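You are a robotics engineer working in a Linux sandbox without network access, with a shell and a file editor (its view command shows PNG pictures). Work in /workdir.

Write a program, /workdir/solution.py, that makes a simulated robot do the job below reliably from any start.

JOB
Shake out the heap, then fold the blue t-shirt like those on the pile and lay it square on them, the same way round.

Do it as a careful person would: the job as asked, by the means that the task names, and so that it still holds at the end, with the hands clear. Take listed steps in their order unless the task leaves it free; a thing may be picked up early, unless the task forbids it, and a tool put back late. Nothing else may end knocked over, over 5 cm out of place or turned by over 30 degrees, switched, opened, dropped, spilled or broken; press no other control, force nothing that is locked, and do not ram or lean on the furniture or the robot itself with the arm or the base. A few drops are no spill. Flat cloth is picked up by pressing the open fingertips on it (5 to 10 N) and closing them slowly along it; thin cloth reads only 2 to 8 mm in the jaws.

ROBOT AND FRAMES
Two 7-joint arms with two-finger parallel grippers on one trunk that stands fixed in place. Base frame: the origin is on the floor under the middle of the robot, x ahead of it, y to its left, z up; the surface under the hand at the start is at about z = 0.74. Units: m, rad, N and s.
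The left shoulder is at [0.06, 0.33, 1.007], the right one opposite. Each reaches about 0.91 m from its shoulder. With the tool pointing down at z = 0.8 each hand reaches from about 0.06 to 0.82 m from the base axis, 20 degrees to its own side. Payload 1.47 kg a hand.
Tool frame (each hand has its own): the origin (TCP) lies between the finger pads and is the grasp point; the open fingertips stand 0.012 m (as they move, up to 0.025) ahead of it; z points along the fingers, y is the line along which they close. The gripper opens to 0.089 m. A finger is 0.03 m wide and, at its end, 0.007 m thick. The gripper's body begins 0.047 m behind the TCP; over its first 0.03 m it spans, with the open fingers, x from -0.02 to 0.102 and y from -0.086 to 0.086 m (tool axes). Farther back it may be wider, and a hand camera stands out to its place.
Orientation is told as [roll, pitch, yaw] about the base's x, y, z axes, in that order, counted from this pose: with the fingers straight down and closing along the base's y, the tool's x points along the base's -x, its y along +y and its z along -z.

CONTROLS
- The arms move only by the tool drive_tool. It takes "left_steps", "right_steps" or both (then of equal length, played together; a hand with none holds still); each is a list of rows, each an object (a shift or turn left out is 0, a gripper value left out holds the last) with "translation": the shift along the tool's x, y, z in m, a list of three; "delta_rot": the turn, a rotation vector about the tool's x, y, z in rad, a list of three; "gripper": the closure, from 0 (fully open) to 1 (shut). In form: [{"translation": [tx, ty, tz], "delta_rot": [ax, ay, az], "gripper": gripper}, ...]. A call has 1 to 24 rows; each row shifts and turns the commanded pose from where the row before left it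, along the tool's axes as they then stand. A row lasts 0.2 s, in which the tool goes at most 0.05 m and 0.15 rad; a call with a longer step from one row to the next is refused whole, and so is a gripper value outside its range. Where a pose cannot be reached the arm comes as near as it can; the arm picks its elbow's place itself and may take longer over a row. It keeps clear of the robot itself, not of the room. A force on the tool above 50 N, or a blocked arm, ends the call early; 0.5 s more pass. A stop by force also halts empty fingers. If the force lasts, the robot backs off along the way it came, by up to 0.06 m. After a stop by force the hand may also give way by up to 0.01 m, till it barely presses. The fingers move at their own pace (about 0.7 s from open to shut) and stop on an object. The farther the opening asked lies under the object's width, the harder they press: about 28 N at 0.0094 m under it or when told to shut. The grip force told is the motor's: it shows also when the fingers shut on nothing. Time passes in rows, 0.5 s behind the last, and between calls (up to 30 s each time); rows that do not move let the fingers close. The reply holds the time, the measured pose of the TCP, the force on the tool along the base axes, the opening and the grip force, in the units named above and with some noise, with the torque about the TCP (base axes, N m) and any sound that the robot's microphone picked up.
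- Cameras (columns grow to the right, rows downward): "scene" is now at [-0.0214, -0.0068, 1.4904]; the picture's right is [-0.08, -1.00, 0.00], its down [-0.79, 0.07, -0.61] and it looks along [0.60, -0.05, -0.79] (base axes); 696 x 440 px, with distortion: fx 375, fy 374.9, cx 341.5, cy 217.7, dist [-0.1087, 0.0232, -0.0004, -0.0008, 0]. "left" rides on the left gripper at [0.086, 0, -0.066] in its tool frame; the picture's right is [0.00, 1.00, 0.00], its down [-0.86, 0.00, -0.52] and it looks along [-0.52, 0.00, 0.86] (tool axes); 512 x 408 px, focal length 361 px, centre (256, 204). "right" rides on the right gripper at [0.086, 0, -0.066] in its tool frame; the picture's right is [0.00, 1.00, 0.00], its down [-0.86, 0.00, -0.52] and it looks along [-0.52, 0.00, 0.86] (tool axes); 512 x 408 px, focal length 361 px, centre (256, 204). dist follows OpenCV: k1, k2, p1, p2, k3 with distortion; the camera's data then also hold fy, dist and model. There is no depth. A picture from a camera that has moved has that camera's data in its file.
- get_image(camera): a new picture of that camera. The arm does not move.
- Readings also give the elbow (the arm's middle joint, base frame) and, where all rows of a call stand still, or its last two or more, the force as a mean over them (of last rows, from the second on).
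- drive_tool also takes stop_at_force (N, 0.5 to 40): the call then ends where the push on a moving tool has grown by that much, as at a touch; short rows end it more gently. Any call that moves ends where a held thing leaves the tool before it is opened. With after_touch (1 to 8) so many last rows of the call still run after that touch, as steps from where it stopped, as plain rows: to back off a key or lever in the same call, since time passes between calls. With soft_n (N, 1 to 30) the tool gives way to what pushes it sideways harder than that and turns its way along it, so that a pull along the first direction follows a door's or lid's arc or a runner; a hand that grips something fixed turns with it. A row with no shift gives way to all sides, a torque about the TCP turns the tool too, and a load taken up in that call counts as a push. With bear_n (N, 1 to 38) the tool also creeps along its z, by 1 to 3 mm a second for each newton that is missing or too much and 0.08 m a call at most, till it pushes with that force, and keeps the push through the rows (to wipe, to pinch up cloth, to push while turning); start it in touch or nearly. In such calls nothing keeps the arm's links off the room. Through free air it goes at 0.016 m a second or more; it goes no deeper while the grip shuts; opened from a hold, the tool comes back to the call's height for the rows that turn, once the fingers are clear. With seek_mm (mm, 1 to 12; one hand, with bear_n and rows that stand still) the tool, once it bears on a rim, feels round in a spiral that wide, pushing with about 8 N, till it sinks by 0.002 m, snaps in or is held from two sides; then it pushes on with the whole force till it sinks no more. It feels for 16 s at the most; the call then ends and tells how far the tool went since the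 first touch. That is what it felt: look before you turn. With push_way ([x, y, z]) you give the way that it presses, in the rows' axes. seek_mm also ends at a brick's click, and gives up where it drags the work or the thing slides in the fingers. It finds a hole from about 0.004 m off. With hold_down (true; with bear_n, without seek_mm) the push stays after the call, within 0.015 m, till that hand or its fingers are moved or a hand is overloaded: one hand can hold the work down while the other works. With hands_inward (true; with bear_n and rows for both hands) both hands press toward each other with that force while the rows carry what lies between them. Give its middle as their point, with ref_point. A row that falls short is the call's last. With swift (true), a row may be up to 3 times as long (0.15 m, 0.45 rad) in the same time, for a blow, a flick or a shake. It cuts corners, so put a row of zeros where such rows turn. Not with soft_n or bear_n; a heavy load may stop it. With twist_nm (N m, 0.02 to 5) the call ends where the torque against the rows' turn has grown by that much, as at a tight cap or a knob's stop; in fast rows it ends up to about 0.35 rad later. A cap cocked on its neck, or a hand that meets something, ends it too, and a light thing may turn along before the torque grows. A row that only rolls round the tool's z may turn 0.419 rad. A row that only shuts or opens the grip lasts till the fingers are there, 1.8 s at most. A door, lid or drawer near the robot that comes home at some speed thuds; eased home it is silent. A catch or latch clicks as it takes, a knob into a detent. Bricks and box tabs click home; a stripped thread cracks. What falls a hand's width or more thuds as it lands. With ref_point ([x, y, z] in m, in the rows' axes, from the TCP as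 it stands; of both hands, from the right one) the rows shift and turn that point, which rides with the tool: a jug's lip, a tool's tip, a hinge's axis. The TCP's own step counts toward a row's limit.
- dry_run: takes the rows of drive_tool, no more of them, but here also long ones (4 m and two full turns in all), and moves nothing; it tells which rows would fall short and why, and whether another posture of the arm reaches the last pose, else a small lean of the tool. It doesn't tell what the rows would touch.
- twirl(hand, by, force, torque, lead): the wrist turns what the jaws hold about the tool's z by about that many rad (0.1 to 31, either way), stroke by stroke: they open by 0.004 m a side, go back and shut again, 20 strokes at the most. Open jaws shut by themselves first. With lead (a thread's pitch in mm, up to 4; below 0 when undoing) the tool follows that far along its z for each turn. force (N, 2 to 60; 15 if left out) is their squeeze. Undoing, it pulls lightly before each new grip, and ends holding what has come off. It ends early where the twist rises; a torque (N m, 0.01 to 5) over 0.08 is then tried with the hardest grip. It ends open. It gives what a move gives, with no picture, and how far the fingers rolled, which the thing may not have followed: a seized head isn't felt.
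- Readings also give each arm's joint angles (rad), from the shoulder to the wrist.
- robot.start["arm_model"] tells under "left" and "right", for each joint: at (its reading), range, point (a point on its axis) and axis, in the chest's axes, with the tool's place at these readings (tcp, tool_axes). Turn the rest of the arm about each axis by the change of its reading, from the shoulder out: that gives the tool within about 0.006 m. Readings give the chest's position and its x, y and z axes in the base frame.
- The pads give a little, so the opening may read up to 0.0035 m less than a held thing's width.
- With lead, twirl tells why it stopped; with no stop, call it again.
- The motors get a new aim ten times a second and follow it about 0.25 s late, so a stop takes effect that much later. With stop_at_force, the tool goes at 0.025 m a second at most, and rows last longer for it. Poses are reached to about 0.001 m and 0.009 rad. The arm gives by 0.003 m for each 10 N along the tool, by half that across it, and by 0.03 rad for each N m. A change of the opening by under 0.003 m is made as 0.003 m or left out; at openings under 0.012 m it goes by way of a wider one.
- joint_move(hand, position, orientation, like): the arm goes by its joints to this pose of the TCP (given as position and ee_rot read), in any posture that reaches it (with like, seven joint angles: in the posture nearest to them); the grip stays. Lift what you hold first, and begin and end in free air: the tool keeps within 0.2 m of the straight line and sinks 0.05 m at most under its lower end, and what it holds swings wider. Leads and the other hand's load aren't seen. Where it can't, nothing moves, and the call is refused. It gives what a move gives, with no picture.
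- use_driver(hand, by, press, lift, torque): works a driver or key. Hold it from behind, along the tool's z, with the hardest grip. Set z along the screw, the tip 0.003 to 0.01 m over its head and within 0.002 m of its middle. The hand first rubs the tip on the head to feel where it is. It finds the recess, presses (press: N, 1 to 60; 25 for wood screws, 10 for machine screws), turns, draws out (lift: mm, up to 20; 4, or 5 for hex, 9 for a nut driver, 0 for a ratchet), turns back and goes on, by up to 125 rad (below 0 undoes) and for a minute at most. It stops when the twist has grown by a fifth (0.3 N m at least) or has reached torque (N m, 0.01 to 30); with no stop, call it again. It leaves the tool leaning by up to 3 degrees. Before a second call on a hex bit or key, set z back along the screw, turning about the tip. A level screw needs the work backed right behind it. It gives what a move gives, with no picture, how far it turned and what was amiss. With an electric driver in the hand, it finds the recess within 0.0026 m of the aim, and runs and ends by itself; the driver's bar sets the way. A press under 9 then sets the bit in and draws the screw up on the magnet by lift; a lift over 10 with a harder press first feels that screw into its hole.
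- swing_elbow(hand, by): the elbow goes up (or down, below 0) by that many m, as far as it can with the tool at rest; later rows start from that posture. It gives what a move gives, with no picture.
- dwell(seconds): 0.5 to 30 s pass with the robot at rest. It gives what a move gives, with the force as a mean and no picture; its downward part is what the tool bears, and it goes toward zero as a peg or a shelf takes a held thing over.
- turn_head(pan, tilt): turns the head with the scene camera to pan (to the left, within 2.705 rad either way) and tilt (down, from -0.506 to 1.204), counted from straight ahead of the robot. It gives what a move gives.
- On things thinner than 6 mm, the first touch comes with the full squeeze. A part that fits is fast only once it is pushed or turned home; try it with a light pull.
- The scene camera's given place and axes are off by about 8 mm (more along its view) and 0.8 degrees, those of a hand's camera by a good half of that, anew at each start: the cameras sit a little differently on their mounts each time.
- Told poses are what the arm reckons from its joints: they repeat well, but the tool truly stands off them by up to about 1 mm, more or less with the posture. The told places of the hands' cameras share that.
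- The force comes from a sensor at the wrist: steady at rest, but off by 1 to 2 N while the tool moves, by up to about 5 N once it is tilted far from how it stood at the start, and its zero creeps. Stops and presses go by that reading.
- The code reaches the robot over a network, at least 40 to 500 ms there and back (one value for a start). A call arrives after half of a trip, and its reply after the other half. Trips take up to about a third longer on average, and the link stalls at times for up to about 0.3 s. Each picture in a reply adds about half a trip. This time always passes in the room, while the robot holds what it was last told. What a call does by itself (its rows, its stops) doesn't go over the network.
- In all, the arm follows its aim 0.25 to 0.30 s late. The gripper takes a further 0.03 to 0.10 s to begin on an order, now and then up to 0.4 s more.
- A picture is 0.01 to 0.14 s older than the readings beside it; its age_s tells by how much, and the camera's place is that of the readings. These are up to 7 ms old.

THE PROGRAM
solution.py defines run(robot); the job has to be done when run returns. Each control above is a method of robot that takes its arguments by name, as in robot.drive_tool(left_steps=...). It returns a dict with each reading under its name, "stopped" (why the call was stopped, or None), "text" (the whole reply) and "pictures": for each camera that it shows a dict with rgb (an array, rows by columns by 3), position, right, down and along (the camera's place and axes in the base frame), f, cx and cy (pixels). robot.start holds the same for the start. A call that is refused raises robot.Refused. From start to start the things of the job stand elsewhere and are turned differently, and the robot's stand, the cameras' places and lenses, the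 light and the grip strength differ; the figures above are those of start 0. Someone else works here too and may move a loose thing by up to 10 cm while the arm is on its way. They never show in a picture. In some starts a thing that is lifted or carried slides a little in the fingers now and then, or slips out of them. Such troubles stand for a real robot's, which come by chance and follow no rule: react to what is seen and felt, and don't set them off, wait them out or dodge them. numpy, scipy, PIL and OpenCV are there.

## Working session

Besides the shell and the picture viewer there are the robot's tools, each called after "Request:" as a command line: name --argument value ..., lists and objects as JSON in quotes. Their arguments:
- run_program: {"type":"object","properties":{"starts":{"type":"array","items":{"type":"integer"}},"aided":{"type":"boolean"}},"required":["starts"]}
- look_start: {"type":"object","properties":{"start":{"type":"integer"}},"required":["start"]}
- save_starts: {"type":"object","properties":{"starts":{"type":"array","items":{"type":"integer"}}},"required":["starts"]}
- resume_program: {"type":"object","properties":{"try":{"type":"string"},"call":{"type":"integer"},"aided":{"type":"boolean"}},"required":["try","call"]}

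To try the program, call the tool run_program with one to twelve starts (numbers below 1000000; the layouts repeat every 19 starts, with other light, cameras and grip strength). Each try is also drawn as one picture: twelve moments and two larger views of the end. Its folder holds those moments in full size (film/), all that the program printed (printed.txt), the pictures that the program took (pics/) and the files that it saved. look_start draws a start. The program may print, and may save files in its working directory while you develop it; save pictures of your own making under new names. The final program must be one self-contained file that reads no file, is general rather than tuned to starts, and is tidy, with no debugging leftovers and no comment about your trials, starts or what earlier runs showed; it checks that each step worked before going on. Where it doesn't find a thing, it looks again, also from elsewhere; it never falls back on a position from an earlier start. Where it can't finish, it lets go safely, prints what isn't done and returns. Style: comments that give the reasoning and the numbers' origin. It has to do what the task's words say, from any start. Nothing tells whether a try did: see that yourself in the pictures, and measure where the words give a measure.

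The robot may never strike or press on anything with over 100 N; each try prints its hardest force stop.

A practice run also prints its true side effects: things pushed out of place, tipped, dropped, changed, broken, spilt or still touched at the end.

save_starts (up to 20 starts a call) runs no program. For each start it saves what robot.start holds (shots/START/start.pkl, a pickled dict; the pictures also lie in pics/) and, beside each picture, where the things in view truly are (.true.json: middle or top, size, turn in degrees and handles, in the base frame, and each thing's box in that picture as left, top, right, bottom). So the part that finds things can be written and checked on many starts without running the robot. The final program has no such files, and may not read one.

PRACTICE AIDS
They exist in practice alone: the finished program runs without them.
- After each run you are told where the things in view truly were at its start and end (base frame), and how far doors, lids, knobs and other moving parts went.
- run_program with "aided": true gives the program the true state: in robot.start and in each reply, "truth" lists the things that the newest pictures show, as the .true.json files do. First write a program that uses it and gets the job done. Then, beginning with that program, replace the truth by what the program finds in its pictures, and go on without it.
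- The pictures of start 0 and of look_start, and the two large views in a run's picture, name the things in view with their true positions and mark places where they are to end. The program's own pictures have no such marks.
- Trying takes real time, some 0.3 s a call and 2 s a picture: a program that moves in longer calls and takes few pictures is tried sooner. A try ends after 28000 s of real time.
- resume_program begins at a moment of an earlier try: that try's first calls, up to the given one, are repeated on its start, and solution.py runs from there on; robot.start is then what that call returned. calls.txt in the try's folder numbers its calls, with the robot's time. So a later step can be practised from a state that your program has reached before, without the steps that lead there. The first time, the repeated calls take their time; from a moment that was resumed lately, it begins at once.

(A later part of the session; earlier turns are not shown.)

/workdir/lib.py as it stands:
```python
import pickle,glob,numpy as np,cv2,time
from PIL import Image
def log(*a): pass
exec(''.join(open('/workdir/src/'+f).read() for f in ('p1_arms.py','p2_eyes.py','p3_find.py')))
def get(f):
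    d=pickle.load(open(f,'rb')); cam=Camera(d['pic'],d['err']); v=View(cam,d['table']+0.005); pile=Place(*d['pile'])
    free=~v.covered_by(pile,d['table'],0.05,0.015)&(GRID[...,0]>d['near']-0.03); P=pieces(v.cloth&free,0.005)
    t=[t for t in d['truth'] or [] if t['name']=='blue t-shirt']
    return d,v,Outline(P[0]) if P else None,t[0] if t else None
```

Request:
run_program --starts '[304,306,309,310,311,312,313,315,316,318,320,321]' --aided false

```text
start 304: the program ran to its end; ended at 246 s after 104 calls; force stops 0; side effects: none; picture: runs/038_start304/film.png
truly, at the start (base frame, m): blue t-shirt middle [0.54, -0.007, 0.775], its own corners (two of the hem, then the upper outer ends) [[0.538, -0.072, 0.741], [0.515, -0.007, 0.741], [0.593, 0.087, 0.741], [0.585, -0.001, 0.741]], the middle of its top edge [0.567, -0.002, 0.816], 17% lying open; folded blue t-shirt middle [0.559, -0.37, 0.78], turned -113.0 degrees; folded blue t-shirt middle [0.57, -0.367, 0.759], turned -115.0 degrees; shirt board middle [0.566, -0.37, 0.744], turned -114.0 degrees
truly, at the end (base frame, m): blue t-shirt middle [0.545, -0.372, 0.801], its own corners (two of the hem, then the upper outer ends) [[0.666, -0.379, 0.792], [0.624, -0.431, 0.792], [0.587, -0.362, 0.791], [0.561, -0.4, 0.804]], the middle of its top edge [0.666, -0.413, 0.798], 30% lying open; folded blue t-shirt middle [0.56, -0.37, 0.78], turned -113.0 degrees; folded blue t-shirt middle [0.57, -0.367, 0.759], turned -115.0 degrees; shirt board middle [0.566, -0.37, 0.744], turned -114.0 degrees
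Done: the shirt lies folded on the pile.

start 306: the program ran to its end; ended at 281 s after 118 calls; force stops 0; side effects: none; picture: runs/038_start306/film.png
truly, at the start (base frame, m): blue t-shirt middle [0.643, -0.052, 0.775], its own corners (two of the hem, then the upper outer ends) [[0.673, -0.11, 0.741], [0.621, -0.063, 0.741], [0.643, 0.056, 0.741], [0.679, -0.024, 0.741]], the middle of its top edge [0.663, -0.034, 0.816], 17% lying open; folded blue t-shirt middle [0.552, -0.362, 0.78], turned -90.0 degrees; folded blue t-shirt middle [0.561, -0.359, 0.759], turned -93.0 degrees; shirt board middle [0.557, -0.359, 0.744], turned -92.0 degrees
truly, at the end (base frame, m): blue t-shirt middle [0.539, -0.362, 0.8], its own corners (two of the hem, then the upper outer ends) [[0.656, -0.318, 0.792], [0.633, -0.381, 0.792], [0.558, -0.323, 0.791], [0.571, -0.381, 0.802]], the middle of its top edge [0.667, -0.362, 0.795], 30% lying open; folded blue t-shirt middle [0.554, -0.362, 0.78], turned -89.0 degrees; folded blue t-shirt middle [0.563, -0.357, 0.759], turned -91.0 degrees; shirt board middle [0.559, -0.359, 0.744], turned -90.0 degrees
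Done: the shirt lies folded on the pile.

start 309: the program ran to its end; ended at 276 s after 115 calls; force stops 0; side effects: none; picture: runs/038_start309/film.png
truly, at the start (base frame, m): blue t-shirt middle [0.529, -0.112, 0.775], its own corners (two of the hem, then the upper outer ends) [[0.559, -0.17, 0.741], [0.507, -0.123, 0.741], [0.529, -0.004, 0.741], [0.565, -0.084, 0.741]], the middle of its top edge [0.549, -0.094, 0.816], 17% lying open; folded blue t-shirt middle [0.425, -0.427, 0.78], turned -98.0 degrees; folded blue t-shirt middle [0.434, -0.431, 0.759], turned -100.0 degrees; shirt board middle [0.431, -0.425, 0.744], turned -99.0 degrees
truly, at the end (base frame, m): blue t-shirt middle [0.414, -0.431, 0.802], its own corners (two of the hem, then the upper outer ends) [[0.533, -0.411, 0.792], [0.507, -0.45, 0.792], [0.426, -0.398, 0.791], [0.442, -0.465, 0.8]], the middle of its top edge [0.542, -0.439, 0.797], 29% lying open; folded blue t-shirt middle [0.426, -0.428, 0.78], turned -96.0 degrees; folded blue t-shirt middle [0.435, -0.431, 0.759], turned -99.0 degrees; shirt board middle [0.432, -0.426, 0.744], turned -97.0 degrees
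Done: the shirt lies folded on the pile.

start 310: the program ran to its end; ended at 262 s after 113 calls; force stops 0; side effects: none; picture: runs/038_start310/film.png
truly, at the start (base frame, m): blue t-shirt middle [0.549, -0.273, 0.775], its own corners (two of the hem, then the upper outer ends) [[0.574, -0.333, 0.741], [0.526, -0.283, 0.741], [0.558, -0.166, 0.741], [0.587, -0.249, 0.741]], the middle of its top edge [0.571, -0.257, 0.816], 17% lying open; folded blue t-shirt middle [0.437, -0.57, 0.78], turned -94.0 degrees; folded blue t-shirt middle [0.447, -0.57, 0.759], turned -97.0 degrees; shirt board middle [0.443, -0.567, 0.744], turned -95.0 degrees
truly, at the end (base frame, m): blue t-shirt middle [0.432, -0.573, 0.801], its own corners (two of the hem, then the upper outer ends) [[0.553, -0.538, 0.792], [0.536, -0.593, 0.792], [0.447, -0.534, 0.791], [0.461, -0.615, 0.8]], the middle of its top edge [0.557, -0.568, 0.802], 28% lying open; folded blue t-shirt middle [0.443, -0.57, 0.78], turned -92.0 degrees; folded blue t-shirt middle [0.452, -0.569, 0.759], turned -95.0 degrees; shirt board middle [0.448, -0.568, 0.744], turned -94.0 degrees
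Done: the shirt lies folded on the pile.

start 311: the program ran to its end; ended at 260 s after 116 calls; force stops 0; side effects: none; picture: runs/038_start311/film.png
truly, at the start (base frame, m): blue t-shirt middle [0.651, -0.083, 0.775], its own corners (two of the hem, then the upper outer ends) [[0.672, -0.144, 0.741], [0.628, -0.091, 0.741], [0.666, 0.024, 0.741], [0.691, -0.061, 0.741]], the middle of its top edge [0.674, -0.068, 0.816], 17% lying open; folded blue t-shirt middle [0.544, -0.357, 0.78], turned -85.0 degrees; folded blue t-shirt middle [0.556, -0.349, 0.759], turned -88.0 degrees; shirt board middle [0.549, -0.354, 0.744], turned -87.0 degrees
truly, at the end (base frame, m): blue t-shirt middle [0.532, -0.361, 0.801], its own corners (two of the hem, then the upper outer ends) [[0.646, -0.309, 0.792], [0.633, -0.365, 0.792], [0.549, -0.317, 0.791], [0.568, -0.386, 0.803]], the middle of its top edge [0.658, -0.349, 0.801], 29% lying open; folded blue t-shirt middle [0.546, -0.358, 0.78], turned -84.0 degrees; folded blue t-shirt middle [0.558, -0.349, 0.759], turned -86.0 degrees; shirt board middle [0.551, -0.355, 0.744], turned -85.0 degrees
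Done: the shirt lies folded on the pile.

start 312: the program ran to its end; ended at 229 s after 99 calls; force stops 0; side effects: none; picture: runs/038_start312/film.png
truly, at the start (base frame, m): blue t-shirt middle [0.491, -0.087, 0.775], its own corners (two of the hem, then the upper outer ends) [[0.502, -0.151, 0.741], [0.466, -0.091, 0.741], [0.523, 0.016, 0.741], [0.533, -0.071, 0.741]], the middle of its top edge [0.516, -0.076, 0.816], 17% lying open; folded blue t-shirt middle [0.45, -0.354, 0.78], turned -90.0 degrees; folded blue t-shirt middle [0.459, -0.351, 0.759], turned -93.0 degrees; shirt board middle [0.456, -0.351, 0.744], turned -91.0 degrees
truly, at the end (base frame, m): blue t-shirt middle [0.441, -0.356, 0.802], its own corners (two of the hem, then the upper outer ends) [[0.567, -0.32, 0.793], [0.53, -0.371, 0.792], [0.452, -0.336, 0.791], [0.466, -0.393, 0.801]], the middle of its top edge [0.565, -0.35, 0.796], 29% lying open; folded blue t-shirt middle [0.451, -0.354, 0.78], turned -90.0 degrees; folded blue t-shirt middle [0.459, -0.351, 0.759], turned -93.0 degrees; shirt board middle [0.456, -0.351, 0.744], turned -91.0 degrees
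Done: the shirt lies folded on the pile.

start 313: the program ran to its end; ended at 235 s after 99 calls; force stops 0; side effects: none; picture: runs/038_start313/film.png
truly, at the start (base frame, m): blue t-shirt middle [0.487, -0.068, 0.775], its own corners (two of the hem, then the upper outer ends) [[0.483, -0.134, 0.741], [0.462, -0.067, 0.741], [0.541, 0.025, 0.741], [0.532, -0.063, 0.741]], the middle of its top edge [0.514, -0.063, 0.816], 17% lying open; folded blue t-shirt middle [0.443, -0.368, 0.78], turned -82.0 degrees; folded blue t-shirt middle [0.455, -0.357, 0.759], turned -85.0 degrees; shirt board middle [0.448, -0.364, 0.744], turned -84.0 degrees
truly, at the end (base frame, m): blue t-shirt middle [0.434, -0.371, 0.802], its own corners (two of the hem, then the upper outer ends) [[0.551, -0.316, 0.792], [0.54, -0.372, 0.792], [0.449, -0.323, 0.791], [0.465, -0.401, 0.801]], the middle of its top edge [0.555, -0.351, 0.804], 28% lying open; folded blue t-shirt middle [0.443, -0.368, 0.78], turned -82.0 degrees; folded blue t-shirt middle [0.455, -0.357, 0.759], turned -85.0 degrees; shirt board middle [0.448, -0.364, 0.744], turned -84.0 degrees
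Done: the shirt lies folded on the pile.

start 315: the program ran to its end; ended at 269 s after 115 calls; force stops 0; side effects: none; picture: runs/038_start315/film.png
truly, at the start (base frame, m): blue t-shirt middle [0.535, -0.099, 0.775], its own corners (two of the hem, then the upper outer ends) [[0.557, -0.16, 0.741], [0.512, -0.107, 0.741], [0.55, 0.008, 0.741], [0.575, -0.077, 0.741]], the middle of its top edge [0.558, -0.084, 0.816], 17% lying open; folded blue t-shirt middle [0.469, -0.439, 0.78], turned -72.0 degrees; folded blue t-shirt middle [0.478, -0.426, 0.759], turned -74.0 degrees
truly, at the end (base frame, m): blue t-shirt middle [0.469, -0.435, 0.801], its own corners (two of the hem, then the upper outer ends) [[0.568, -0.357, 0.792], [0.584, -0.413, 0.792], [0.465, -0.389, 0.791], [0.505, -0.456, 0.8]], the middle of its top edge [0.58, -0.388, 0.8], 28% lying open; folded blue t-shirt middle [0.47, -0.436, 0.78], turned -70.0 degrees; folded blue t-shirt middle [0.479, -0.424, 0.759], turned -72.0 degrees; shirt board middle [0.475, -0.431, 0.744], turned -71.0 degrees
Done: the shirt lies folded on the pile.

start 316: the program ran to its end; ended at 227 s after 100 calls; force stops 0; side effects: none; picture: runs/038_start316/film.png
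truly, at the start (base frame, m): blue t-shirt middle [0.584, 0.041, 0.775], its own corners (two of the hem, then the upper outer ends) [[0.619, -0.014, 0.741], [0.563, 0.028, 0.741], [0.574, 0.149, 0.741], [0.617, 0.072, 0.741]], the middle of its top edge [0.603, 0.061, 0.816], 17% lying open; folded blue t-shirt middle [0.514, -0.293, 0.78], turned -71.0 degrees; folded blue t-shirt middle [0.523, -0.281, 0.759], turned -73.0 degrees; shirt board middle [0.518, -0.289, 0.744], turned -72.0 degrees
truly, at the end (base frame, m): blue t-shirt middle [0.505, -0.301, 0.803], its own corners (two of the hem, then the upper outer ends) [[0.601, -0.235, 0.792], [0.597, -0.271, 0.792], [0.514, -0.258, 0.791], [0.549, -0.335, 0.805]], the middle of its top edge [0.623, -0.255, 0.799], 27% lying open; folded blue t-shirt middle [0.514, -0.293, 0.78], turned -71.0 degrees
Done: the shirt lies folded on the pile.

start 318: the program ran to its end; ended at 227 s after 97 calls; force stops 0; side effects: none; picture: runs/038_start318/film.png
truly, at the start (base frame, m): blue t-shirt middle [0.563, 0.158, 0.775], its own corners (two of the hem, then the upper outer ends) [[0.583, 0.096, 0.741], [0.54, 0.15, 0.741], [0.582, 0.264, 0.741], [0.604, 0.179, 0.741]], the middle of its top edge [0.587, 0.172, 0.816], 17% lying open; folded blue t-shirt middle [0.47, -0.216, 0.78], turned -100.0 degrees; folded blue t-shirt middle [0.479, -0.22, 0.759], turned -102.0 degrees; shirt board middle [0.475, -0.214, 0.744], turned -101.0 degrees
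truly, at the end (base frame, m): blue t-shirt middle [0.456, -0.217, 0.801], its own corners (two of the hem, then the upper outer ends) [[0.578, -0.206, 0.792], [0.547, -0.254, 0.792], [0.469, -0.188, 0.791], [0.473, -0.263, 0.802]], the middle of its top edge [0.582, -0.236, 0.798], 29% lying open
Done: the shirt lies folded on the pile.

start 320: the program ran to its end; ended at 230 s after 104 calls; force stops 0; side effects: none; picture: runs/038_start320/film.png
truly, at the start (base frame, m): blue t-shirt middle [0.533, 0.03, 0.775], its own corners (two of the hem, then the upper outer ends) [[0.569, -0.024, 0.741], [0.512, 0.016, 0.741], [0.519, 0.137, 0.741], [0.565, 0.062, 0.741]], the middle of its top edge [0.551, 0.051, 0.816], 17% lying open; folded blue t-shirt middle [0.381, -0.335, 0.78], turned -90.0 degrees; folded blue t-shirt middle [0.39, -0.331, 0.759], turned -93.0 degrees; shirt board middle [0.387, -0.332, 0.744], turned -91.0 degrees
truly, at the end (base frame, m): blue t-shirt middle [0.37, -0.333, 0.8], its own corners (two of the hem, then the upper outer ends) [[0.494, -0.297, 0.792], [0.477, -0.359, 0.792], [0.388, -0.299, 0.791], [0.397, -0.358, 0.803]], the middle of its top edge [0.495, -0.327, 0.8], 29% lying open; folded blue t-shirt middle [0.381, -0.335, 0.78], turned -90.0 degrees; folded blue t-shirt middle [0.39, -0.331, 0.759], turned -93.0 degrees; shirt board middle [0.387, -0.332, 0.744], turned -91.0 degrees
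Done: the shirt lies folded on the pile.

start 321: the program ran to its end; ended at 284 s after 105 calls; force stops 0; side effects: none; picture: runs/038_start321/film.png
truly, at the start (base frame, m): blue t-shirt middle [0.639, 0.185, 0.775], its own corners (two of the hem, then the upper outer ends) [[0.653, 0.121, 0.741], [0.615, 0.179, 0.741], [0.666, 0.289, 0.741], [0.681, 0.202, 0.741]], the middle of its top edge [0.663, 0.197, 0.816], 17% lying open; folded blue t-shirt middle [0.579, -0.185, 0.78], turned -75.0 degrees; folded blue t-shirt middle [0.589, -0.172, 0.759], turned -78.0 degrees; shirt board middle [0.584, -0.181, 0.744], turned -77.0 degrees
truly, at the end (base frame, m): blue t-shirt middle [0.571, -0.193, 0.801], its own corners (two of the hem, then the upper outer ends) [[0.668, -0.128, 0.792], [0.671, -0.188, 0.792], [0.589, -0.15, 0.791], [0.613, -0.206, 0.805]], the middle of its top edge [0.691, -0.155, 0.792], 29% lying open
Done: the shirt lies folded on the pile.
```

```bash
cd /workdir; python3 sk.py 038 | tail -3; python3 jd.py 038
```

```text
    pile   text   near    far   left  right  t_ahd  t_lft      L      R   Nmed   Nmax   Fmed   Fmax    len    wid
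avg    1.6   -0.8   -2.0   -1.2    1.0   -1.0   10.1   -1.2   -1.6   -2.2   -1.8    4.2   -4.6    5.5    9.7    0.4
sd    11.9    1.7    2.1    1.2    1.0    1.5    3.9    4.5    4.3    5.0    3.8    5.9    3.6    3.5    5.9    5.8
304 128 [ 0.558 -0.373] -113.0   flaw: text [0.012 0.008] 2.7 LRNF most [7. 3. 1. 4.] out [ 2.  3.  3. 11.] size [11.  5.] pleats 31 None
306 135 [ 0.55  -0.327] -90.2   flaw: text [ 0.013 -0.005] -3.1 LRNF most [2. 1. 8. 8.] out [ 0.  0. 10. 12.] size [ 3. 16.] pleats 0 None
309 132 [ 0.426 -0.394] -97.1   flaw: text [ 0.008 -0.002] -1.1 LRNF most [-2.  1.  8.  4.] out [ 3.  2.  8. 11.] size [-1. 12.] pleats 0 None
310 130 [ 0.451 -0.386] -93.9   flaw: text [ 0.012 -0.009] 0.3 LRNF most [-5.  9. -0. 11.] out [3. 5. 6. 9.] size [ 4. 10.] pleats 0 None
311 133 [ 0.538 -0.321] -85.2   flaw: text [0.011 0.002] -3.7 LRNF most [ 6. -6.  3.  8.] out [ 3.  2.  8. 10.] size [ 0. 11.] pleats 0 None
312 123 [ 0.451 -0.354] -90.6   flaw: text [0.006 0.002] -0.3 LRNF most [ 1. -3.  6. -1.] out [ 3.  1.  5. 10.] size [-2.  5.] pleats 0 None
313 122 [ 0.443 -0.368] -82.6   flaw: text [ 0.006 -0.007] -0.7 LRNF most [-5.  5.  5.  3.] out [ 4.  3.  3. 10.] size [1. 8.] pleats 0 None
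315 134 [ 0.438 -0.34 ] -70.7   flaw: text [ 0.013 -0.   ] -0.0 LRNF most [ 5. -9. -4.  8.] out [ 2.  2.  3. 11.] size [-4.  5.] pleats 0 None
316 124 [ 0.515 -0.298] -71.0   flaw: text [ 0.005 -0.002] -1.5 LRNF most [-5. -9. 15.  1.] out [ 2.  2. 10. 12.] size [-14.  15.] pleats 0 None
318 119 [ 0.467 -0.22 ] -100.2   flaw: text [ 0.006 -0.001] -2.4 LRNF most [ 2.  4. 13.  9.] out [ 3.  2.  9. 11.] size [ 6. 23.] pleats 0 None
320 128 [ 0.381 -0.333] -90.5   flaw: text [0.012 0.003] 0.2 LRNF most [ 1. -2. -4.  4.] out [1. 3. 2. 9.] size [-1. -0.] pleats 0 None
321 130 [ 0.578 -0.19 ] -75.2   flaw: text [ 0.018 -0.004] 0.1 LRNF most [-0.  3. -1.  8.] out [ 2.  2.  3. 10.] size [3. 7.] pleats 0 None
```

View /workdir/pics/s.png

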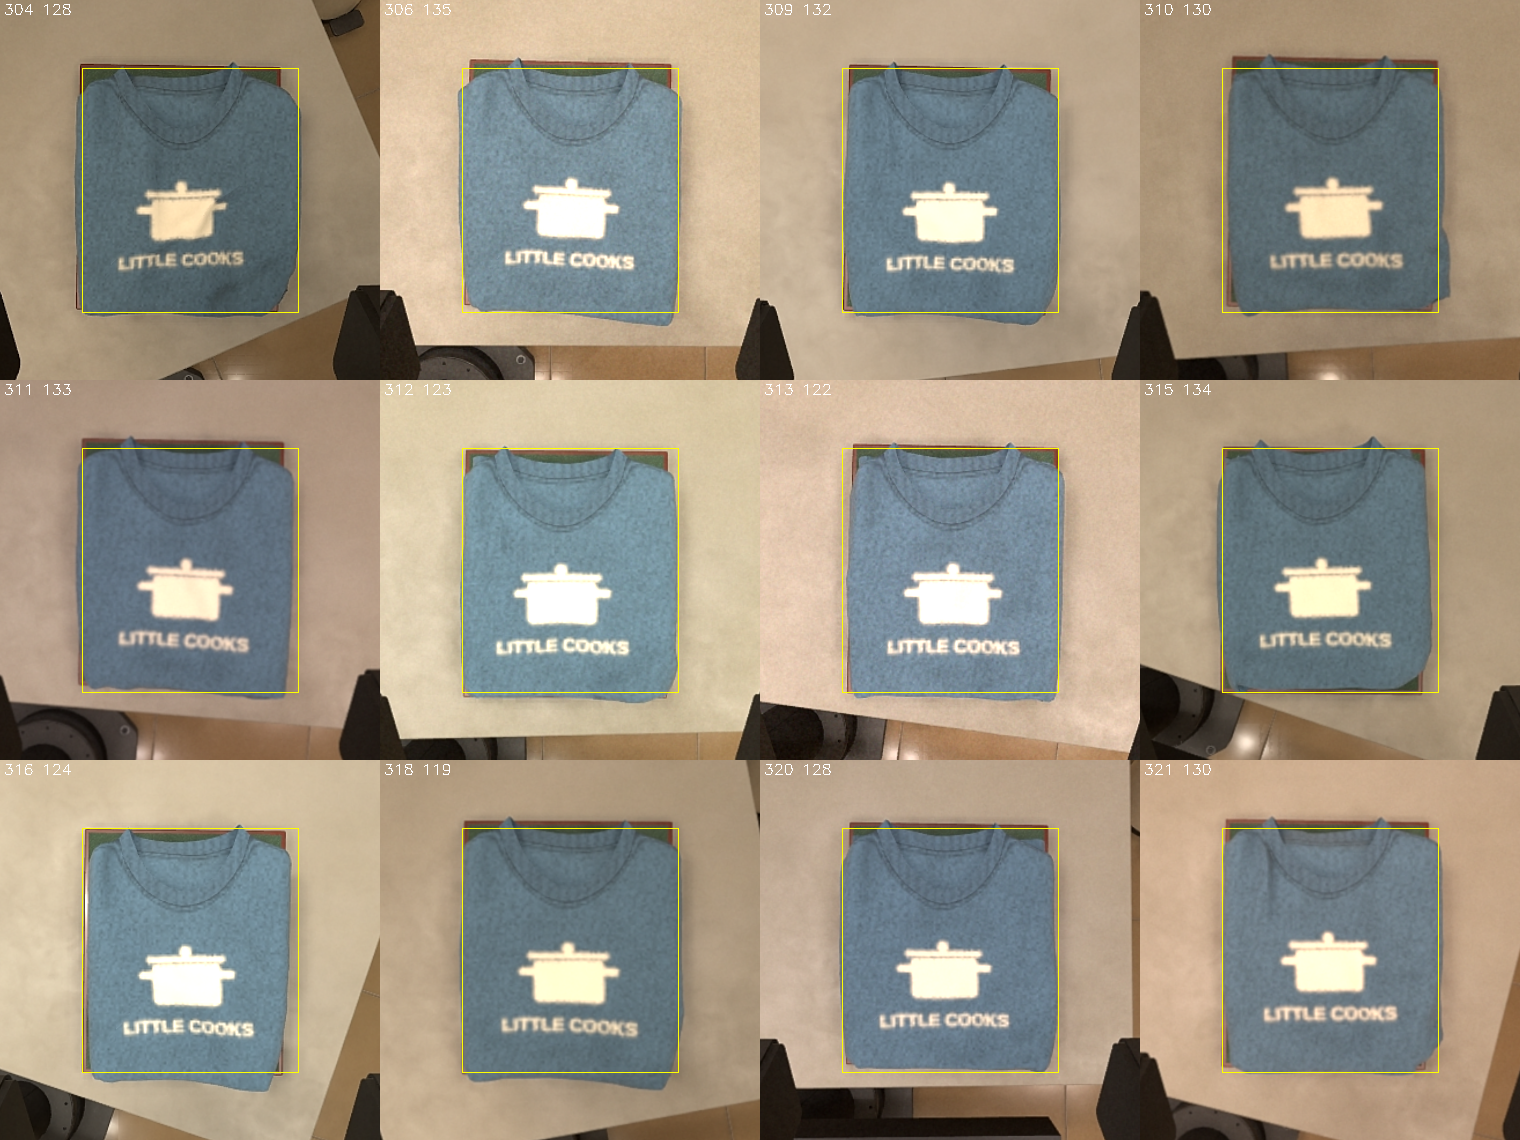

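Request:
run_program --starts '[399,400,402,403,408,409,410,412,413,414,416,417]' --aided false

```text
start 399: the program ran to its end; ended at 271 s after 100 calls; force stops 0; side effects: none; picture: runs/039_start399/film.png
truly, at the start (base frame, m): blue t-shirt middle [0.54, -0.007, 0.775], its own corners (two of the hem, then the upper outer ends) [[0.538, -0.072, 0.741], [0.515, -0.007, 0.741], [0.593, 0.087, 0.741], [0.585, -0.001, 0.741]], the middle of its top edge [0.567, -0.002, 0.816], 17% lying open; folded blue t-shirt middle [0.559, -0.37, 0.78], turned -113.0 degrees; folded blue t-shirt middle [0.57, -0.367, 0.759], turned -115.0 degrees; shirt board middle [0.566, -0.37, 0.744], turned -114.0 degrees
truly, at the end (base frame, m): blue t-shirt middle [0.544, -0.372, 0.802], its own corners (two of the hem, then the upper outer ends) [[0.663, -0.382, 0.792], [0.63, -0.428, 0.792], [0.564, -0.362, 0.798], [0.555, -0.415, 0.808]], the middle of its top edge [0.663, -0.417, 0.8], 29% lying open; folded blue t-shirt middle [0.56, -0.37, 0.78], turned -113.0 degrees; folded blue t-shirt middle [0.57, -0.367, 0.759], turned -115.0 degrees; shirt board middle [0.566, -0.37, 0.744], turned -114.0 degrees
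Done: the shirt lies folded on the pile.

start 400: the program ran to its end; ended at 1646 s after 709 calls; force stops 0; side effects: none; picture: runs/039_start400/film.png
truly, at the start (base frame, m): blue t-shirt middle [0.546, 0.014, 0.775], its own corners (two of the hem, then the upper outer ends) [[0.593, -0.032, 0.741], [0.529, -0.004, 0.741], [0.512, 0.116, 0.741], [0.572, 0.051, 0.741]], the middle of its top edge [0.56, 0.037, 0.816], 17% lying open; folded blue t-shirt middle [0.45, -0.347, 0.78], turned -102.0 degrees; folded blue t-shirt middle [0.46, -0.35, 0.759], turned -104.0 degrees; shirt board middle [0.456, -0.346, 0.744], turned -103.0 degrees
truly, at the end (base frame, m): blue t-shirt middle [0.423, 0.047, 0.75], its own corners (two of the hem, then the upper outer ends) [[0.376, 0.293, 0.769], [0.431, 0.181, 0.753], [0.368, -0.165, 0.767], [0.641, 0.05, 0.748]], the middle of its top edge [0.442, -0.153, 0.742], 51% lying open; folded blue t-shirt middle [0.452, -0.345, 0.78], turned -102.0 degrees; folded blue t-shirt middle [0.461, -0.348, 0.759], turned -105.0 degrees; shirt board middle [0.457, -0.344, 0.744], turned -104.0 degrees
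Not done: the shirt is not folded on the pile.

start 402: the program ran to its end; ended at 257 s after 101 calls; force stops 0; side effects: none; picture: runs/039_start402/film.png
truly, at the start (base frame, m): blue t-shirt middle [0.608, 0.019, 0.775], its own corners (two of the hem, then the upper outer ends) [[0.624, -0.044, 0.741], [0.584, 0.013, 0.741], [0.633, 0.124, 0.741], [0.65, 0.037, 0.741]], the middle of its top edge [0.632, 0.032, 0.816], 17% lying open; folded blue t-shirt middle [0.548, -0.29, 0.78], turned -99.0 degrees; folded blue t-shirt middle [0.558, -0.294, 0.759], turned -102.0 degrees; shirt board middle [0.554, -0.288, 0.744], turned -101.0 degrees
truly, at the end (base frame, m): blue t-shirt middle [0.536, -0.292, 0.802], its own corners (two of the hem, then the upper outer ends) [[0.649, -0.276, 0.792], [0.624, -0.306, 0.792], [0.568, -0.247, 0.791], [0.573, -0.325, 0.803]], the middle of its top edge [0.663, -0.311, 0.792], 28% lying open; folded blue t-shirt middle [0.548, -0.29, 0.78], turned -99.0 degrees
Done: the shirt lies folded on the pile.

start 403: the program ran to its end; ended at 229 s after 104 calls; force stops 0; side effects: none; picture: runs/039_start403/film.png
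truly, at the start (base frame, m): blue t-shirt middle [0.413, -0.01, 0.775], its own corners (two of the hem, then the upper outer ends) [[0.43, -0.073, 0.741], [0.39, -0.016, 0.741], [0.437, 0.096, 0.741], [0.455, 0.009, 0.741]], the middle of its top edge [0.437, 0.003, 0.816], 17% lying open; folded blue t-shirt middle [0.431, -0.336, 0.78], turned -97.0 degrees; folded blue t-shirt middle [0.44, -0.339, 0.759], turned -99.0 degrees; shirt board middle [0.436, -0.334, 0.744], turned -98.0 degrees
truly, at the end (base frame, m): blue t-shirt middle [0.42, -0.335, 0.802], its own corners (two of the hem, then the upper outer ends) [[0.542, -0.316, 0.794], [0.516, -0.355, 0.793], [0.429, -0.297, 0.791], [0.456, -0.365, 0.805]], the middle of its top edge [0.542, -0.357, 0.798], 29% lying open; folded blue t-shirt middle [0.431, -0.336, 0.78], turned -97.0 degrees; folded blue t-shirt middle [0.44, -0.339, 0.759], turned -99.0 degrees; shirt board middle [0.436, -0.334, 0.744], turned -98.0 degrees
Done: the shirt lies folded on the pile.

start 408: the program ran to its end; ended at 232 s after 98 calls; force stops 0; side effects: none; picture: runs/039_start408/film.png
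truly, at the start (base frame, m): blue t-shirt middle [0.487, -0.068, 0.775], its own corners (two of the hem, then the upper outer ends) [[0.483, -0.134, 0.741], [0.462, -0.067, 0.741], [0.541, 0.025, 0.741], [0.532, -0.063, 0.741]], the middle of its top edge [0.514, -0.063, 0.816], 17% lying open; folded blue t-shirt middle [0.443, -0.368, 0.78], turned -82.0 degrees; folded blue t-shirt middle [0.455, -0.357, 0.759], turned -85.0 degrees; shirt board middle [0.448, -0.364, 0.744], turned -84.0 degrees
truly, at the end (base frame, m): blue t-shirt middle [0.438, -0.364, 0.802], its own corners (two of the hem, then the upper outer ends) [[0.547, -0.312, 0.792], [0.555, -0.369, 0.792], [0.446, -0.316, 0.791], [0.464, -0.381, 0.804]], the middle of its top edge [0.559, -0.346, 0.804], 28% lying open; folded blue t-shirt middle [0.443, -0.368, 0.78], turned -82.0 degrees; folded blue t-shirt middle [0.455, -0.357, 0.759], turned -85.0 degrees; shirt board middle [0.448, -0.364, 0.744], turned -84.0 degrees
Done: the shirt lies folded on the pile.

start 409: the program ran to its end; ended at 234 s after 99 calls; force stops 0; side effects: none; picture: runs/039_start409/film.png
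truly, at the start (base frame, m): blue t-shirt middle [0.553, -0.048, 0.775], its own corners (two of the hem, then the upper outer ends) [[0.559, -0.113, 0.741], [0.528, -0.05, 0.741], [0.593, 0.052, 0.741], [0.597, -0.036, 0.741]], the middle of its top edge [0.579, -0.038, 0.816], 17% lying open; folded blue t-shirt middle [0.503, -0.324, 0.78], turned -91.0 degrees; folded blue t-shirt middle [0.512, -0.321, 0.759], turned -93.0 degrees; shirt board middle [0.509, -0.322, 0.744], turned -92.0 degrees
truly, at the end (base frame, m): blue t-shirt middle [0.499, -0.325, 0.802], its own corners (two of the hem, then the upper outer ends) [[0.62, -0.297, 0.792], [0.603, -0.337, 0.792], [0.515, -0.282, 0.791], [0.527, -0.371, 0.802]], the middle of its top edge [0.624, -0.326, 0.8], 27% lying open; folded blue t-shirt middle [0.503, -0.324, 0.78], turned -91.0 degrees; folded blue t-shirt middle [0.512, -0.321, 0.759], turned -93.0 degrees; shirt board middle [0.509, -0.322, 0.744], turned -92.0 degrees
Done: the shirt lies folded on the pile.

start 410: the program ran to its end; ended at 285 s after 119 calls; force stops 0; side effects: none; picture: runs/039_start410/film.png
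truly, at the start (base frame, m): blue t-shirt middle [0.535, -0.099, 0.775], its own corners (two of the hem, then the upper outer ends) [[0.557, -0.16, 0.741], [0.512, -0.107, 0.741], [0.55, 0.008, 0.741], [0.575, -0.077, 0.741]], the middle of its top edge [0.558, -0.084, 0.816], 17% lying open; folded blue t-shirt middle [0.469, -0.439, 0.78], turned -72.0 degrees; folded blue t-shirt middle [0.478, -0.426, 0.759], turned -74.0 degrees; shirt board middle [0.474, -0.435, 0.744], turned -73.0 degrees
truly, at the end (base frame, m): blue t-shirt middle [0.461, -0.445, 0.8], its own corners (two of the hem, then the upper outer ends) [[0.562, -0.37, 0.792], [0.571, -0.438, 0.792], [0.472, -0.413, 0.791], [0.492, -0.472, 0.797]], the middle of its top edge [0.575, -0.389, 0.799], 30% lying open; folded blue t-shirt middle [0.472, -0.438, 0.78], turned -70.0 degrees; folded blue t-shirt middle [0.481, -0.426, 0.759], turned -73.0 degrees; shirt board middle [0.476, -0.434, 0.744], turned -71.0 degrees
Done: the shirt lies folded on the pile.

start 412: the program ran to its end; ended at 233 s after 100 calls; force stops 0; side effects: none; picture: runs/039_start412/film.png
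truly, at the start (base frame, m): blue t-shirt middle [0.586, -0.083, 0.775], its own corners (two of the hem, then the upper outer ends) [[0.614, -0.142, 0.741], [0.564, -0.094, 0.741], [0.59, 0.024, 0.741], [0.623, -0.057, 0.741]], the middle of its top edge [0.607, -0.066, 0.816], 17% lying open; folded blue t-shirt middle [0.493, -0.367, 0.78], turned -95.0 degrees; folded blue t-shirt middle [0.502, -0.368, 0.759], turned -97.0 degrees; shirt board middle [0.499, -0.364, 0.744], turned -96.0 degrees
truly, at the end (base frame, m): blue t-shirt middle [0.476, -0.366, 0.801], its own corners (two of the hem, then the upper outer ends) [[0.594, -0.34, 0.792], [0.569, -0.371, 0.792], [0.496, -0.332, 0.791], [0.503, -0.399, 0.801]], the middle of its top edge [0.604, -0.374, 0.799], 29% lying open; folded blue t-shirt middle [0.493, -0.367, 0.78], turned -95.0 degrees; folded blue t-shirt middle [0.502, -0.368, 0.759], turned -97.0 degrees; shirt board middle [0.499, -0.364, 0.744], turned -96.0 degrees
Done: the shirt lies folded on the pile.

start 413: the program ran to its end; ended at 220 s after 97 calls; force stops 0; side effects: none; picture: runs/039_start413/film.png
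truly, at the start (base frame, m): blue t-shirt middle [0.563, 0.158, 0.775], its own corners (two of the hem, then the upper outer ends) [[0.583, 0.096, 0.741], [0.54, 0.15, 0.741], [0.582, 0.264, 0.741], [0.604, 0.179, 0.741]], the middle of its top edge [0.587, 0.172, 0.816], 17% lying open; folded blue t-shirt middle [0.47, -0.216, 0.78], turned -100.0 degrees; folded blue t-shirt middle [0.479, -0.22, 0.759], turned -102.0 degrees; shirt board middle [0.475, -0.214, 0.744], turned -101.0 degrees
truly, at the end (base frame, m): blue t-shirt middle [0.454, -0.214, 0.801], its own corners (two of the hem, then the upper outer ends) [[0.573, -0.197, 0.792], [0.548, -0.246, 0.792], [0.463, -0.168, 0.791], [0.483, -0.246, 0.799]], the middle of its top edge [0.578, -0.241, 0.794], 29% lying open
Done: the shirt lies folded on the pile.

start 414: the program ran to its end; ended at 271 s after 112 calls; force stops 0; side effects: none; picture: runs/039_start414/film.png
truly, at the start (base frame, m): blue t-shirt middle [0.572, -0.01, 0.775], its own corners (two of the hem, then the upper outer ends) [[0.598, -0.069, 0.741], [0.549, -0.02, 0.741], [0.577, 0.098, 0.741], [0.609, 0.016, 0.741]], the middle of its top edge [0.593, 0.007, 0.816], 17% lying open; folded blue t-shirt middle [0.474, -0.378, 0.78], turned -67.0 degrees; folded blue t-shirt middle [0.482, -0.368, 0.759], turned -70.0 degrees; shirt board middle [0.478, -0.373, 0.744], turned -68.0 degrees
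truly, at the end (base frame, m): blue t-shirt middle [0.469, -0.384, 0.801], its own corners (two of the hem, then the upper outer ends) [[0.556, -0.302, 0.792], [0.57, -0.358, 0.798], [0.467, -0.343, 0.791], [0.505, -0.4, 0.803]], the middle of its top edge [0.58, -0.325, 0.8], 28% lying open; folded blue t-shirt middle [0.476, -0.379, 0.78], turned -65.0 degrees; folded blue t-shirt middle [0.483, -0.371, 0.759], turned -68.0 degrees; shirt board middle [0.479, -0.374, 0.744], turned -66.0 degrees
Done: the shirt lies folded on the pile.

start 416: the program ran to its end; ended at 258 s after 100 calls; force stops 0; side effects: none; picture: runs/039_start416/film.png
truly, at the start (base frame, m): blue t-shirt middle [0.639, 0.185, 0.775], its own corners (two of the hem, then the upper outer ends) [[0.653, 0.121, 0.741], [0.615, 0.179, 0.741], [0.666, 0.289, 0.741], [0.681, 0.202, 0.741]], the middle of its top edge [0.663, 0.197, 0.816], 17% lying open; folded blue t-shirt middle [0.579, -0.185, 0.78], turned -75.0 degrees; folded blue t-shirt middle [0.59, -0.172, 0.759], turned -78.0 degrees; shirt board middle [0.584, -0.181, 0.744], turned -77.0 degrees
truly, at the end (base frame, m): blue t-shirt middle [0.574, -0.192, 0.802], its own corners (two of the hem, then the upper outer ends) [[0.675, -0.126, 0.792], [0.665, -0.17, 0.792], [0.59, -0.15, 0.791], [0.62, -0.218, 0.801]], the middle of its top edge [0.694, -0.154, 0.791], 29% lying open
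Done: the shirt lies folded on the pile.

start 417: the program ran to its end; ended at 243 s after 100 calls; force stops 0; side effects: none; picture: runs/039_start417/film.png
truly, at the start (base frame, m): blue t-shirt middle [0.522, -0.042, 0.775], its own corners (two of the hem, then the upper outer ends) [[0.52, -0.107, 0.741], [0.497, -0.042, 0.741], [0.575, 0.052, 0.741], [0.567, -0.036, 0.741]], the middle of its top edge [0.549, -0.037, 0.816], 17% lying open; folded blue t-shirt middle [0.517, -0.34, 0.78], turned -95.0 degrees; folded blue t-shirt middle [0.526, -0.341, 0.759], turned -97.0 degrees; shirt board middle [0.522, -0.338, 0.744], turned -96.0 degrees
truly, at the end (base frame, m): blue t-shirt middle [0.513, -0.338, 0.801], its own corners (two of the hem, then the upper outer ends) [[0.64, -0.299, 0.793], [0.625, -0.37, 0.792], [0.532, -0.312, 0.793], [0.537, -0.349, 0.807]], the middle of its top edge [0.635, -0.338, 0.797], 29% lying open; folded blue t-shirt middle [0.517, -0.34, 0.78], turned -95.0 degrees; folded blue t-shirt middle [0.526, -0.341, 0.759], turned -97.0 degrees; shirt board middle [0.522, -0.338, 0.744], turned -96.0 degrees
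Done: the shirt lies folded on the pile.
```

```bash
cd /workdir; md5sum solution.py solution_038.py; timeout 100 python3 jd.py 039; ls runs/039_start400 | head; ls runs/039_start400/pics | wc -l
```

```text
9596fa8565072b6f58338e2b6075cca1  solution.py
9596fa8565072b6f58338e2b6075cca1  solution_038.py
399 125 [ 0.554 -0.374] -113.3   flaw: text [0.009 0.011] -0.9 LRNF most [1. 1. 1. 3.] out [3. 6. 3. 9.] size [2. 4.] pleats 0 None
402 125 [ 0.548 -0.294] -99.8   flaw: text [0.013 0.002] 0.9 LRNF most [ 4. -9.  6.  3.] out [ 3.  3.  2. 10.] size [-5.  8.] pleats 0 None
403 125 [ 0.43  -0.333] -97.5   flaw: text [0.004 0.002] -3.6 LRNF most [ 2. -3.  6. -0.] out [ 4.  3.  5. 11.] size [-1.  5.] pleats 0 None
408 121 [ 0.441 -0.369] -82.5   flaw: text [ 0.009 -0.004] 0.2 LRNF most [ 9. -6.  1.  7.] out [ 3.  5.  7. 11.] size [3. 8.] pleats 0 None
409 123 [ 0.504 -0.326] -90.6   flaw: text [ 0.015 -0.003] -2.4 LRNF most [-4. -4. -4. 14.] out [ 3.  2.  6. 10.] size [-8. 10.] pleats 0 None
410 136 [ 0.438 -0.343] -71.5   flaw: text [0.009 0.002] -1.0 LRNF most [ 0. -2.  3. -6.] out [2. 1. 6. 8.] size [-2. -3.] pleats 0 None
412 123 [ 0.493 -0.365] -95.1   flaw: text [ 0.015 -0.005] -0.1 LRNF most [-3. -2. -1.  8.] out [2. 2. 6. 8.] size [-5.  8.] pleats 0 None
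413 121 [ 0.471 -0.219] -100.2   flaw: text [0.01  0.001] -3.3 LRNF most [ 4. -2.  4.  2.] out [4. 4. 7. 9.] size [2. 6.] pleats 0 None
414 130 [ 0.455 -0.328] -65.8   flaw: text [ 0.012 -0.004] 0.9 LRNF most [-5.  1. -4.  5.] out [ 2.  2.  2. 12.] size [-4.  1.] pleats 0 None
416 124 [ 0.581 -0.19 ] -74.8   flaw: text [ 0.02  -0.006] 0.5 LRNF most [-6.  4. -2. 10.] out [ 2.  2.  3. 11.] size [-2.  8.] pleats 75 None
417 123 [ 0.517 -0.34 ] -95.2   flaw: text [ 0.014 -0.006] 2.2 LRNF most [ 4.  2. -5.  9.] out [ 4.  4.  4. 10.] size [6. 4.] pleats 0 None
calls.txt
film
film.png
pics
printed.txt
solution.py
142
```

View /workdir/pics/s.png

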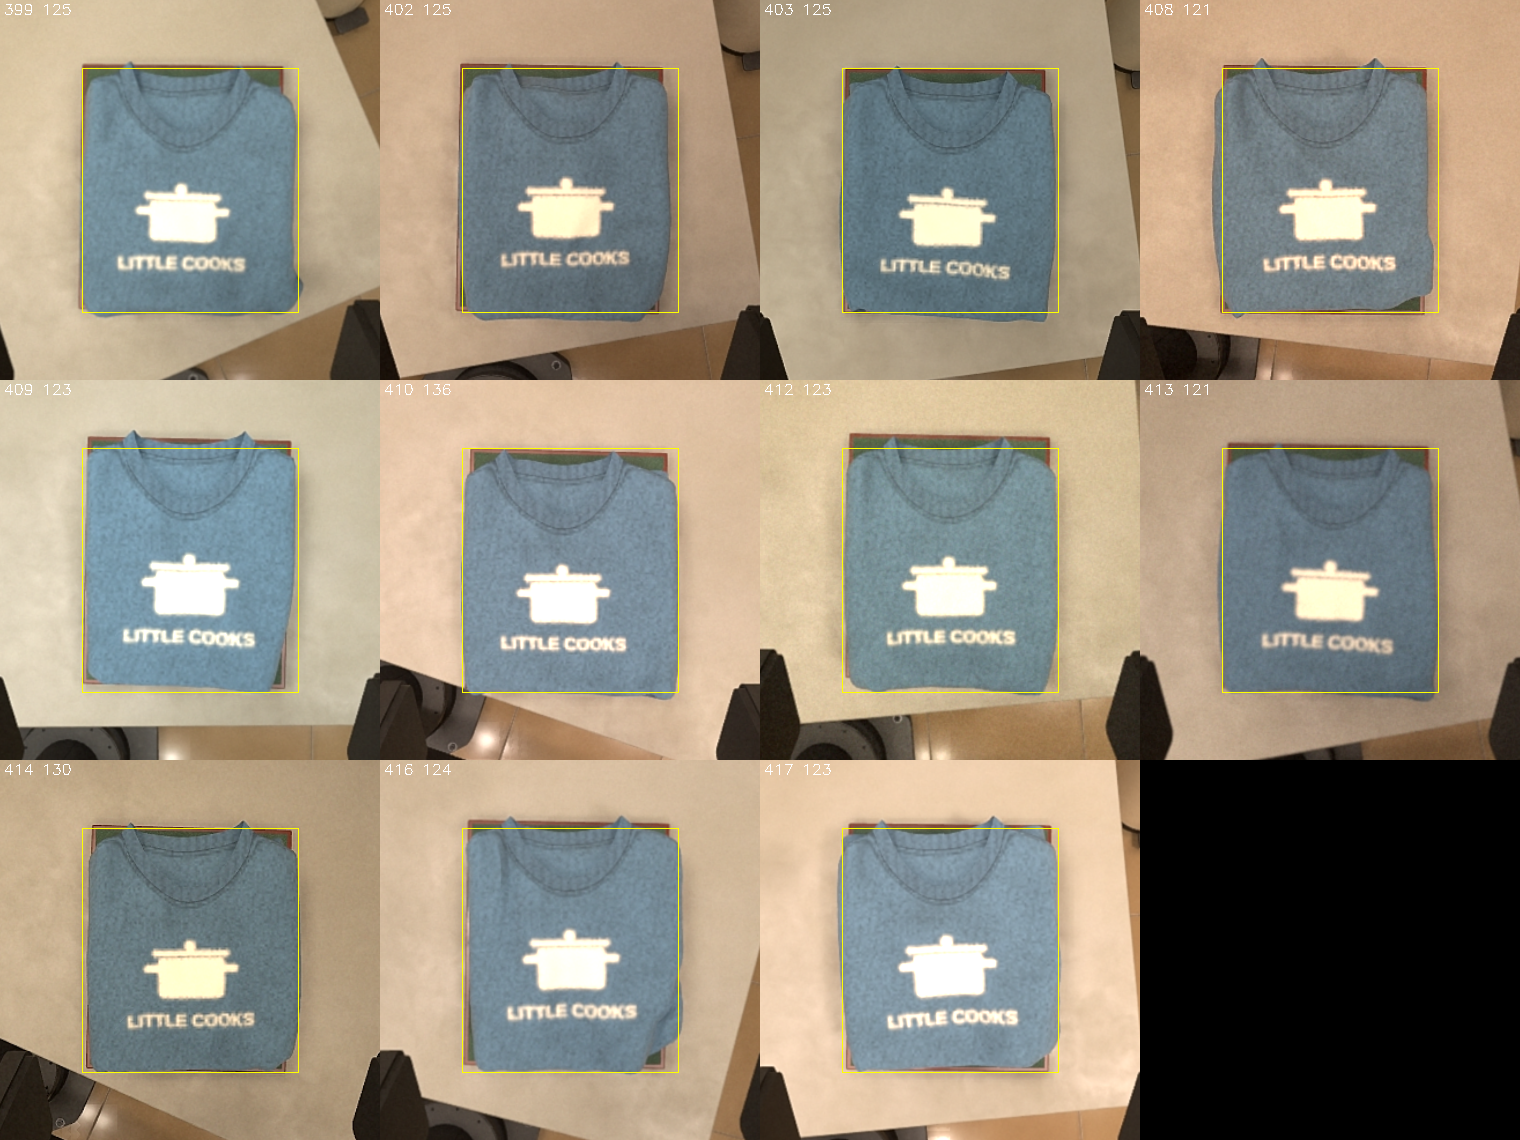

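View /workdir/runs/039_start400/film.png

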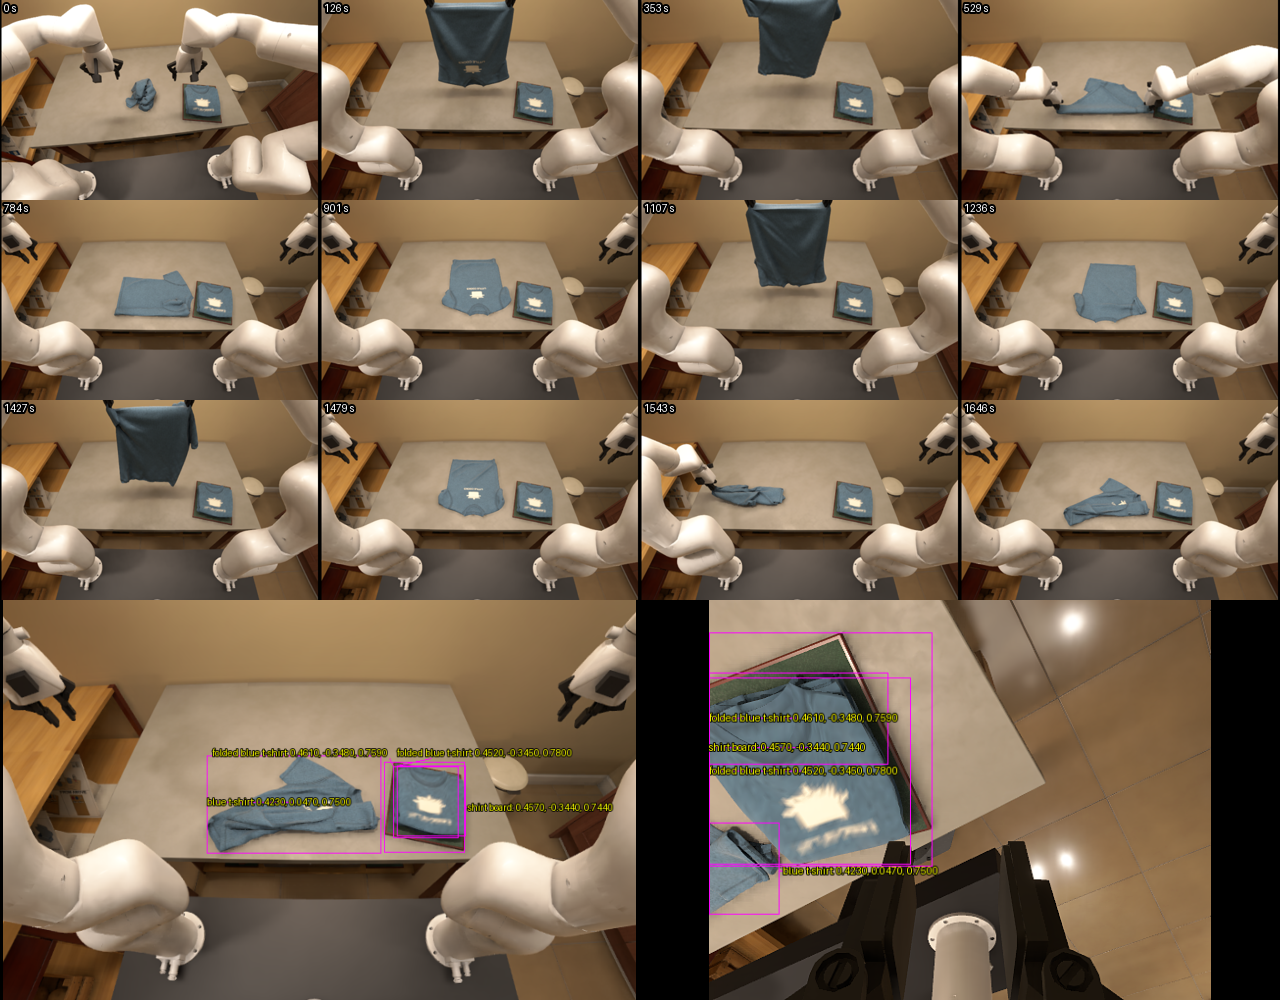

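```bash
cd /workdir; cat runs/039_start400/printed.txt | tail -40; ls runs/039_start400/pics | grep png | tr '\n' ' '; echo; cat runs/039_start416/printed.txt | tail
```

```text
Not done: the shirt is not folded on the pile.
000_left.png 000_right.png 000_scene.png 007_scene.png 009_scene.png 011_scene.png 015_scene.png 021_scene.png 035_scene.png 056_scene.png 068_scene.png 076_scene.png 087_scene.png 095_scene.png 107_scene.png 115_scene.png 126_scene.png 142_scene.png 153_scene.png 171_scene.png 191_scene.png 202_scene.png 209_scene.png 218_scene.png 225_scene.png 234_scene.png 241_scene.png 253_scene.png 268_scene.png 286_scene.png 296_scene.png 303_scene.png 314_scene.png 321_scene.png 331_scene.png 338_scene.png 346_scene.png 360_scene.png 377_scene.png 389_scene.png 396_scene.png 406_scene.png 413_scene.png 424_scene.png 431_scene.png 447_scene.png 464_scene.png 472_scene.png 488_scene.png 505_scene.png 517_scene.png 524_scene.png 535_scene.png 542_scene.png 552_scene.png 559_scene.png 576_scene.png 587_scene.png 601_scene.png 611_scene.png 627_scene.png 644_scene.png 654_scene.png 661_scene.png 670_scene.png 677_scene.png 689_scene.png 696_scene.png 704_scene.png 720_scene.png 730_scene.png 
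Done: the shirt lies folded on the pile.
```

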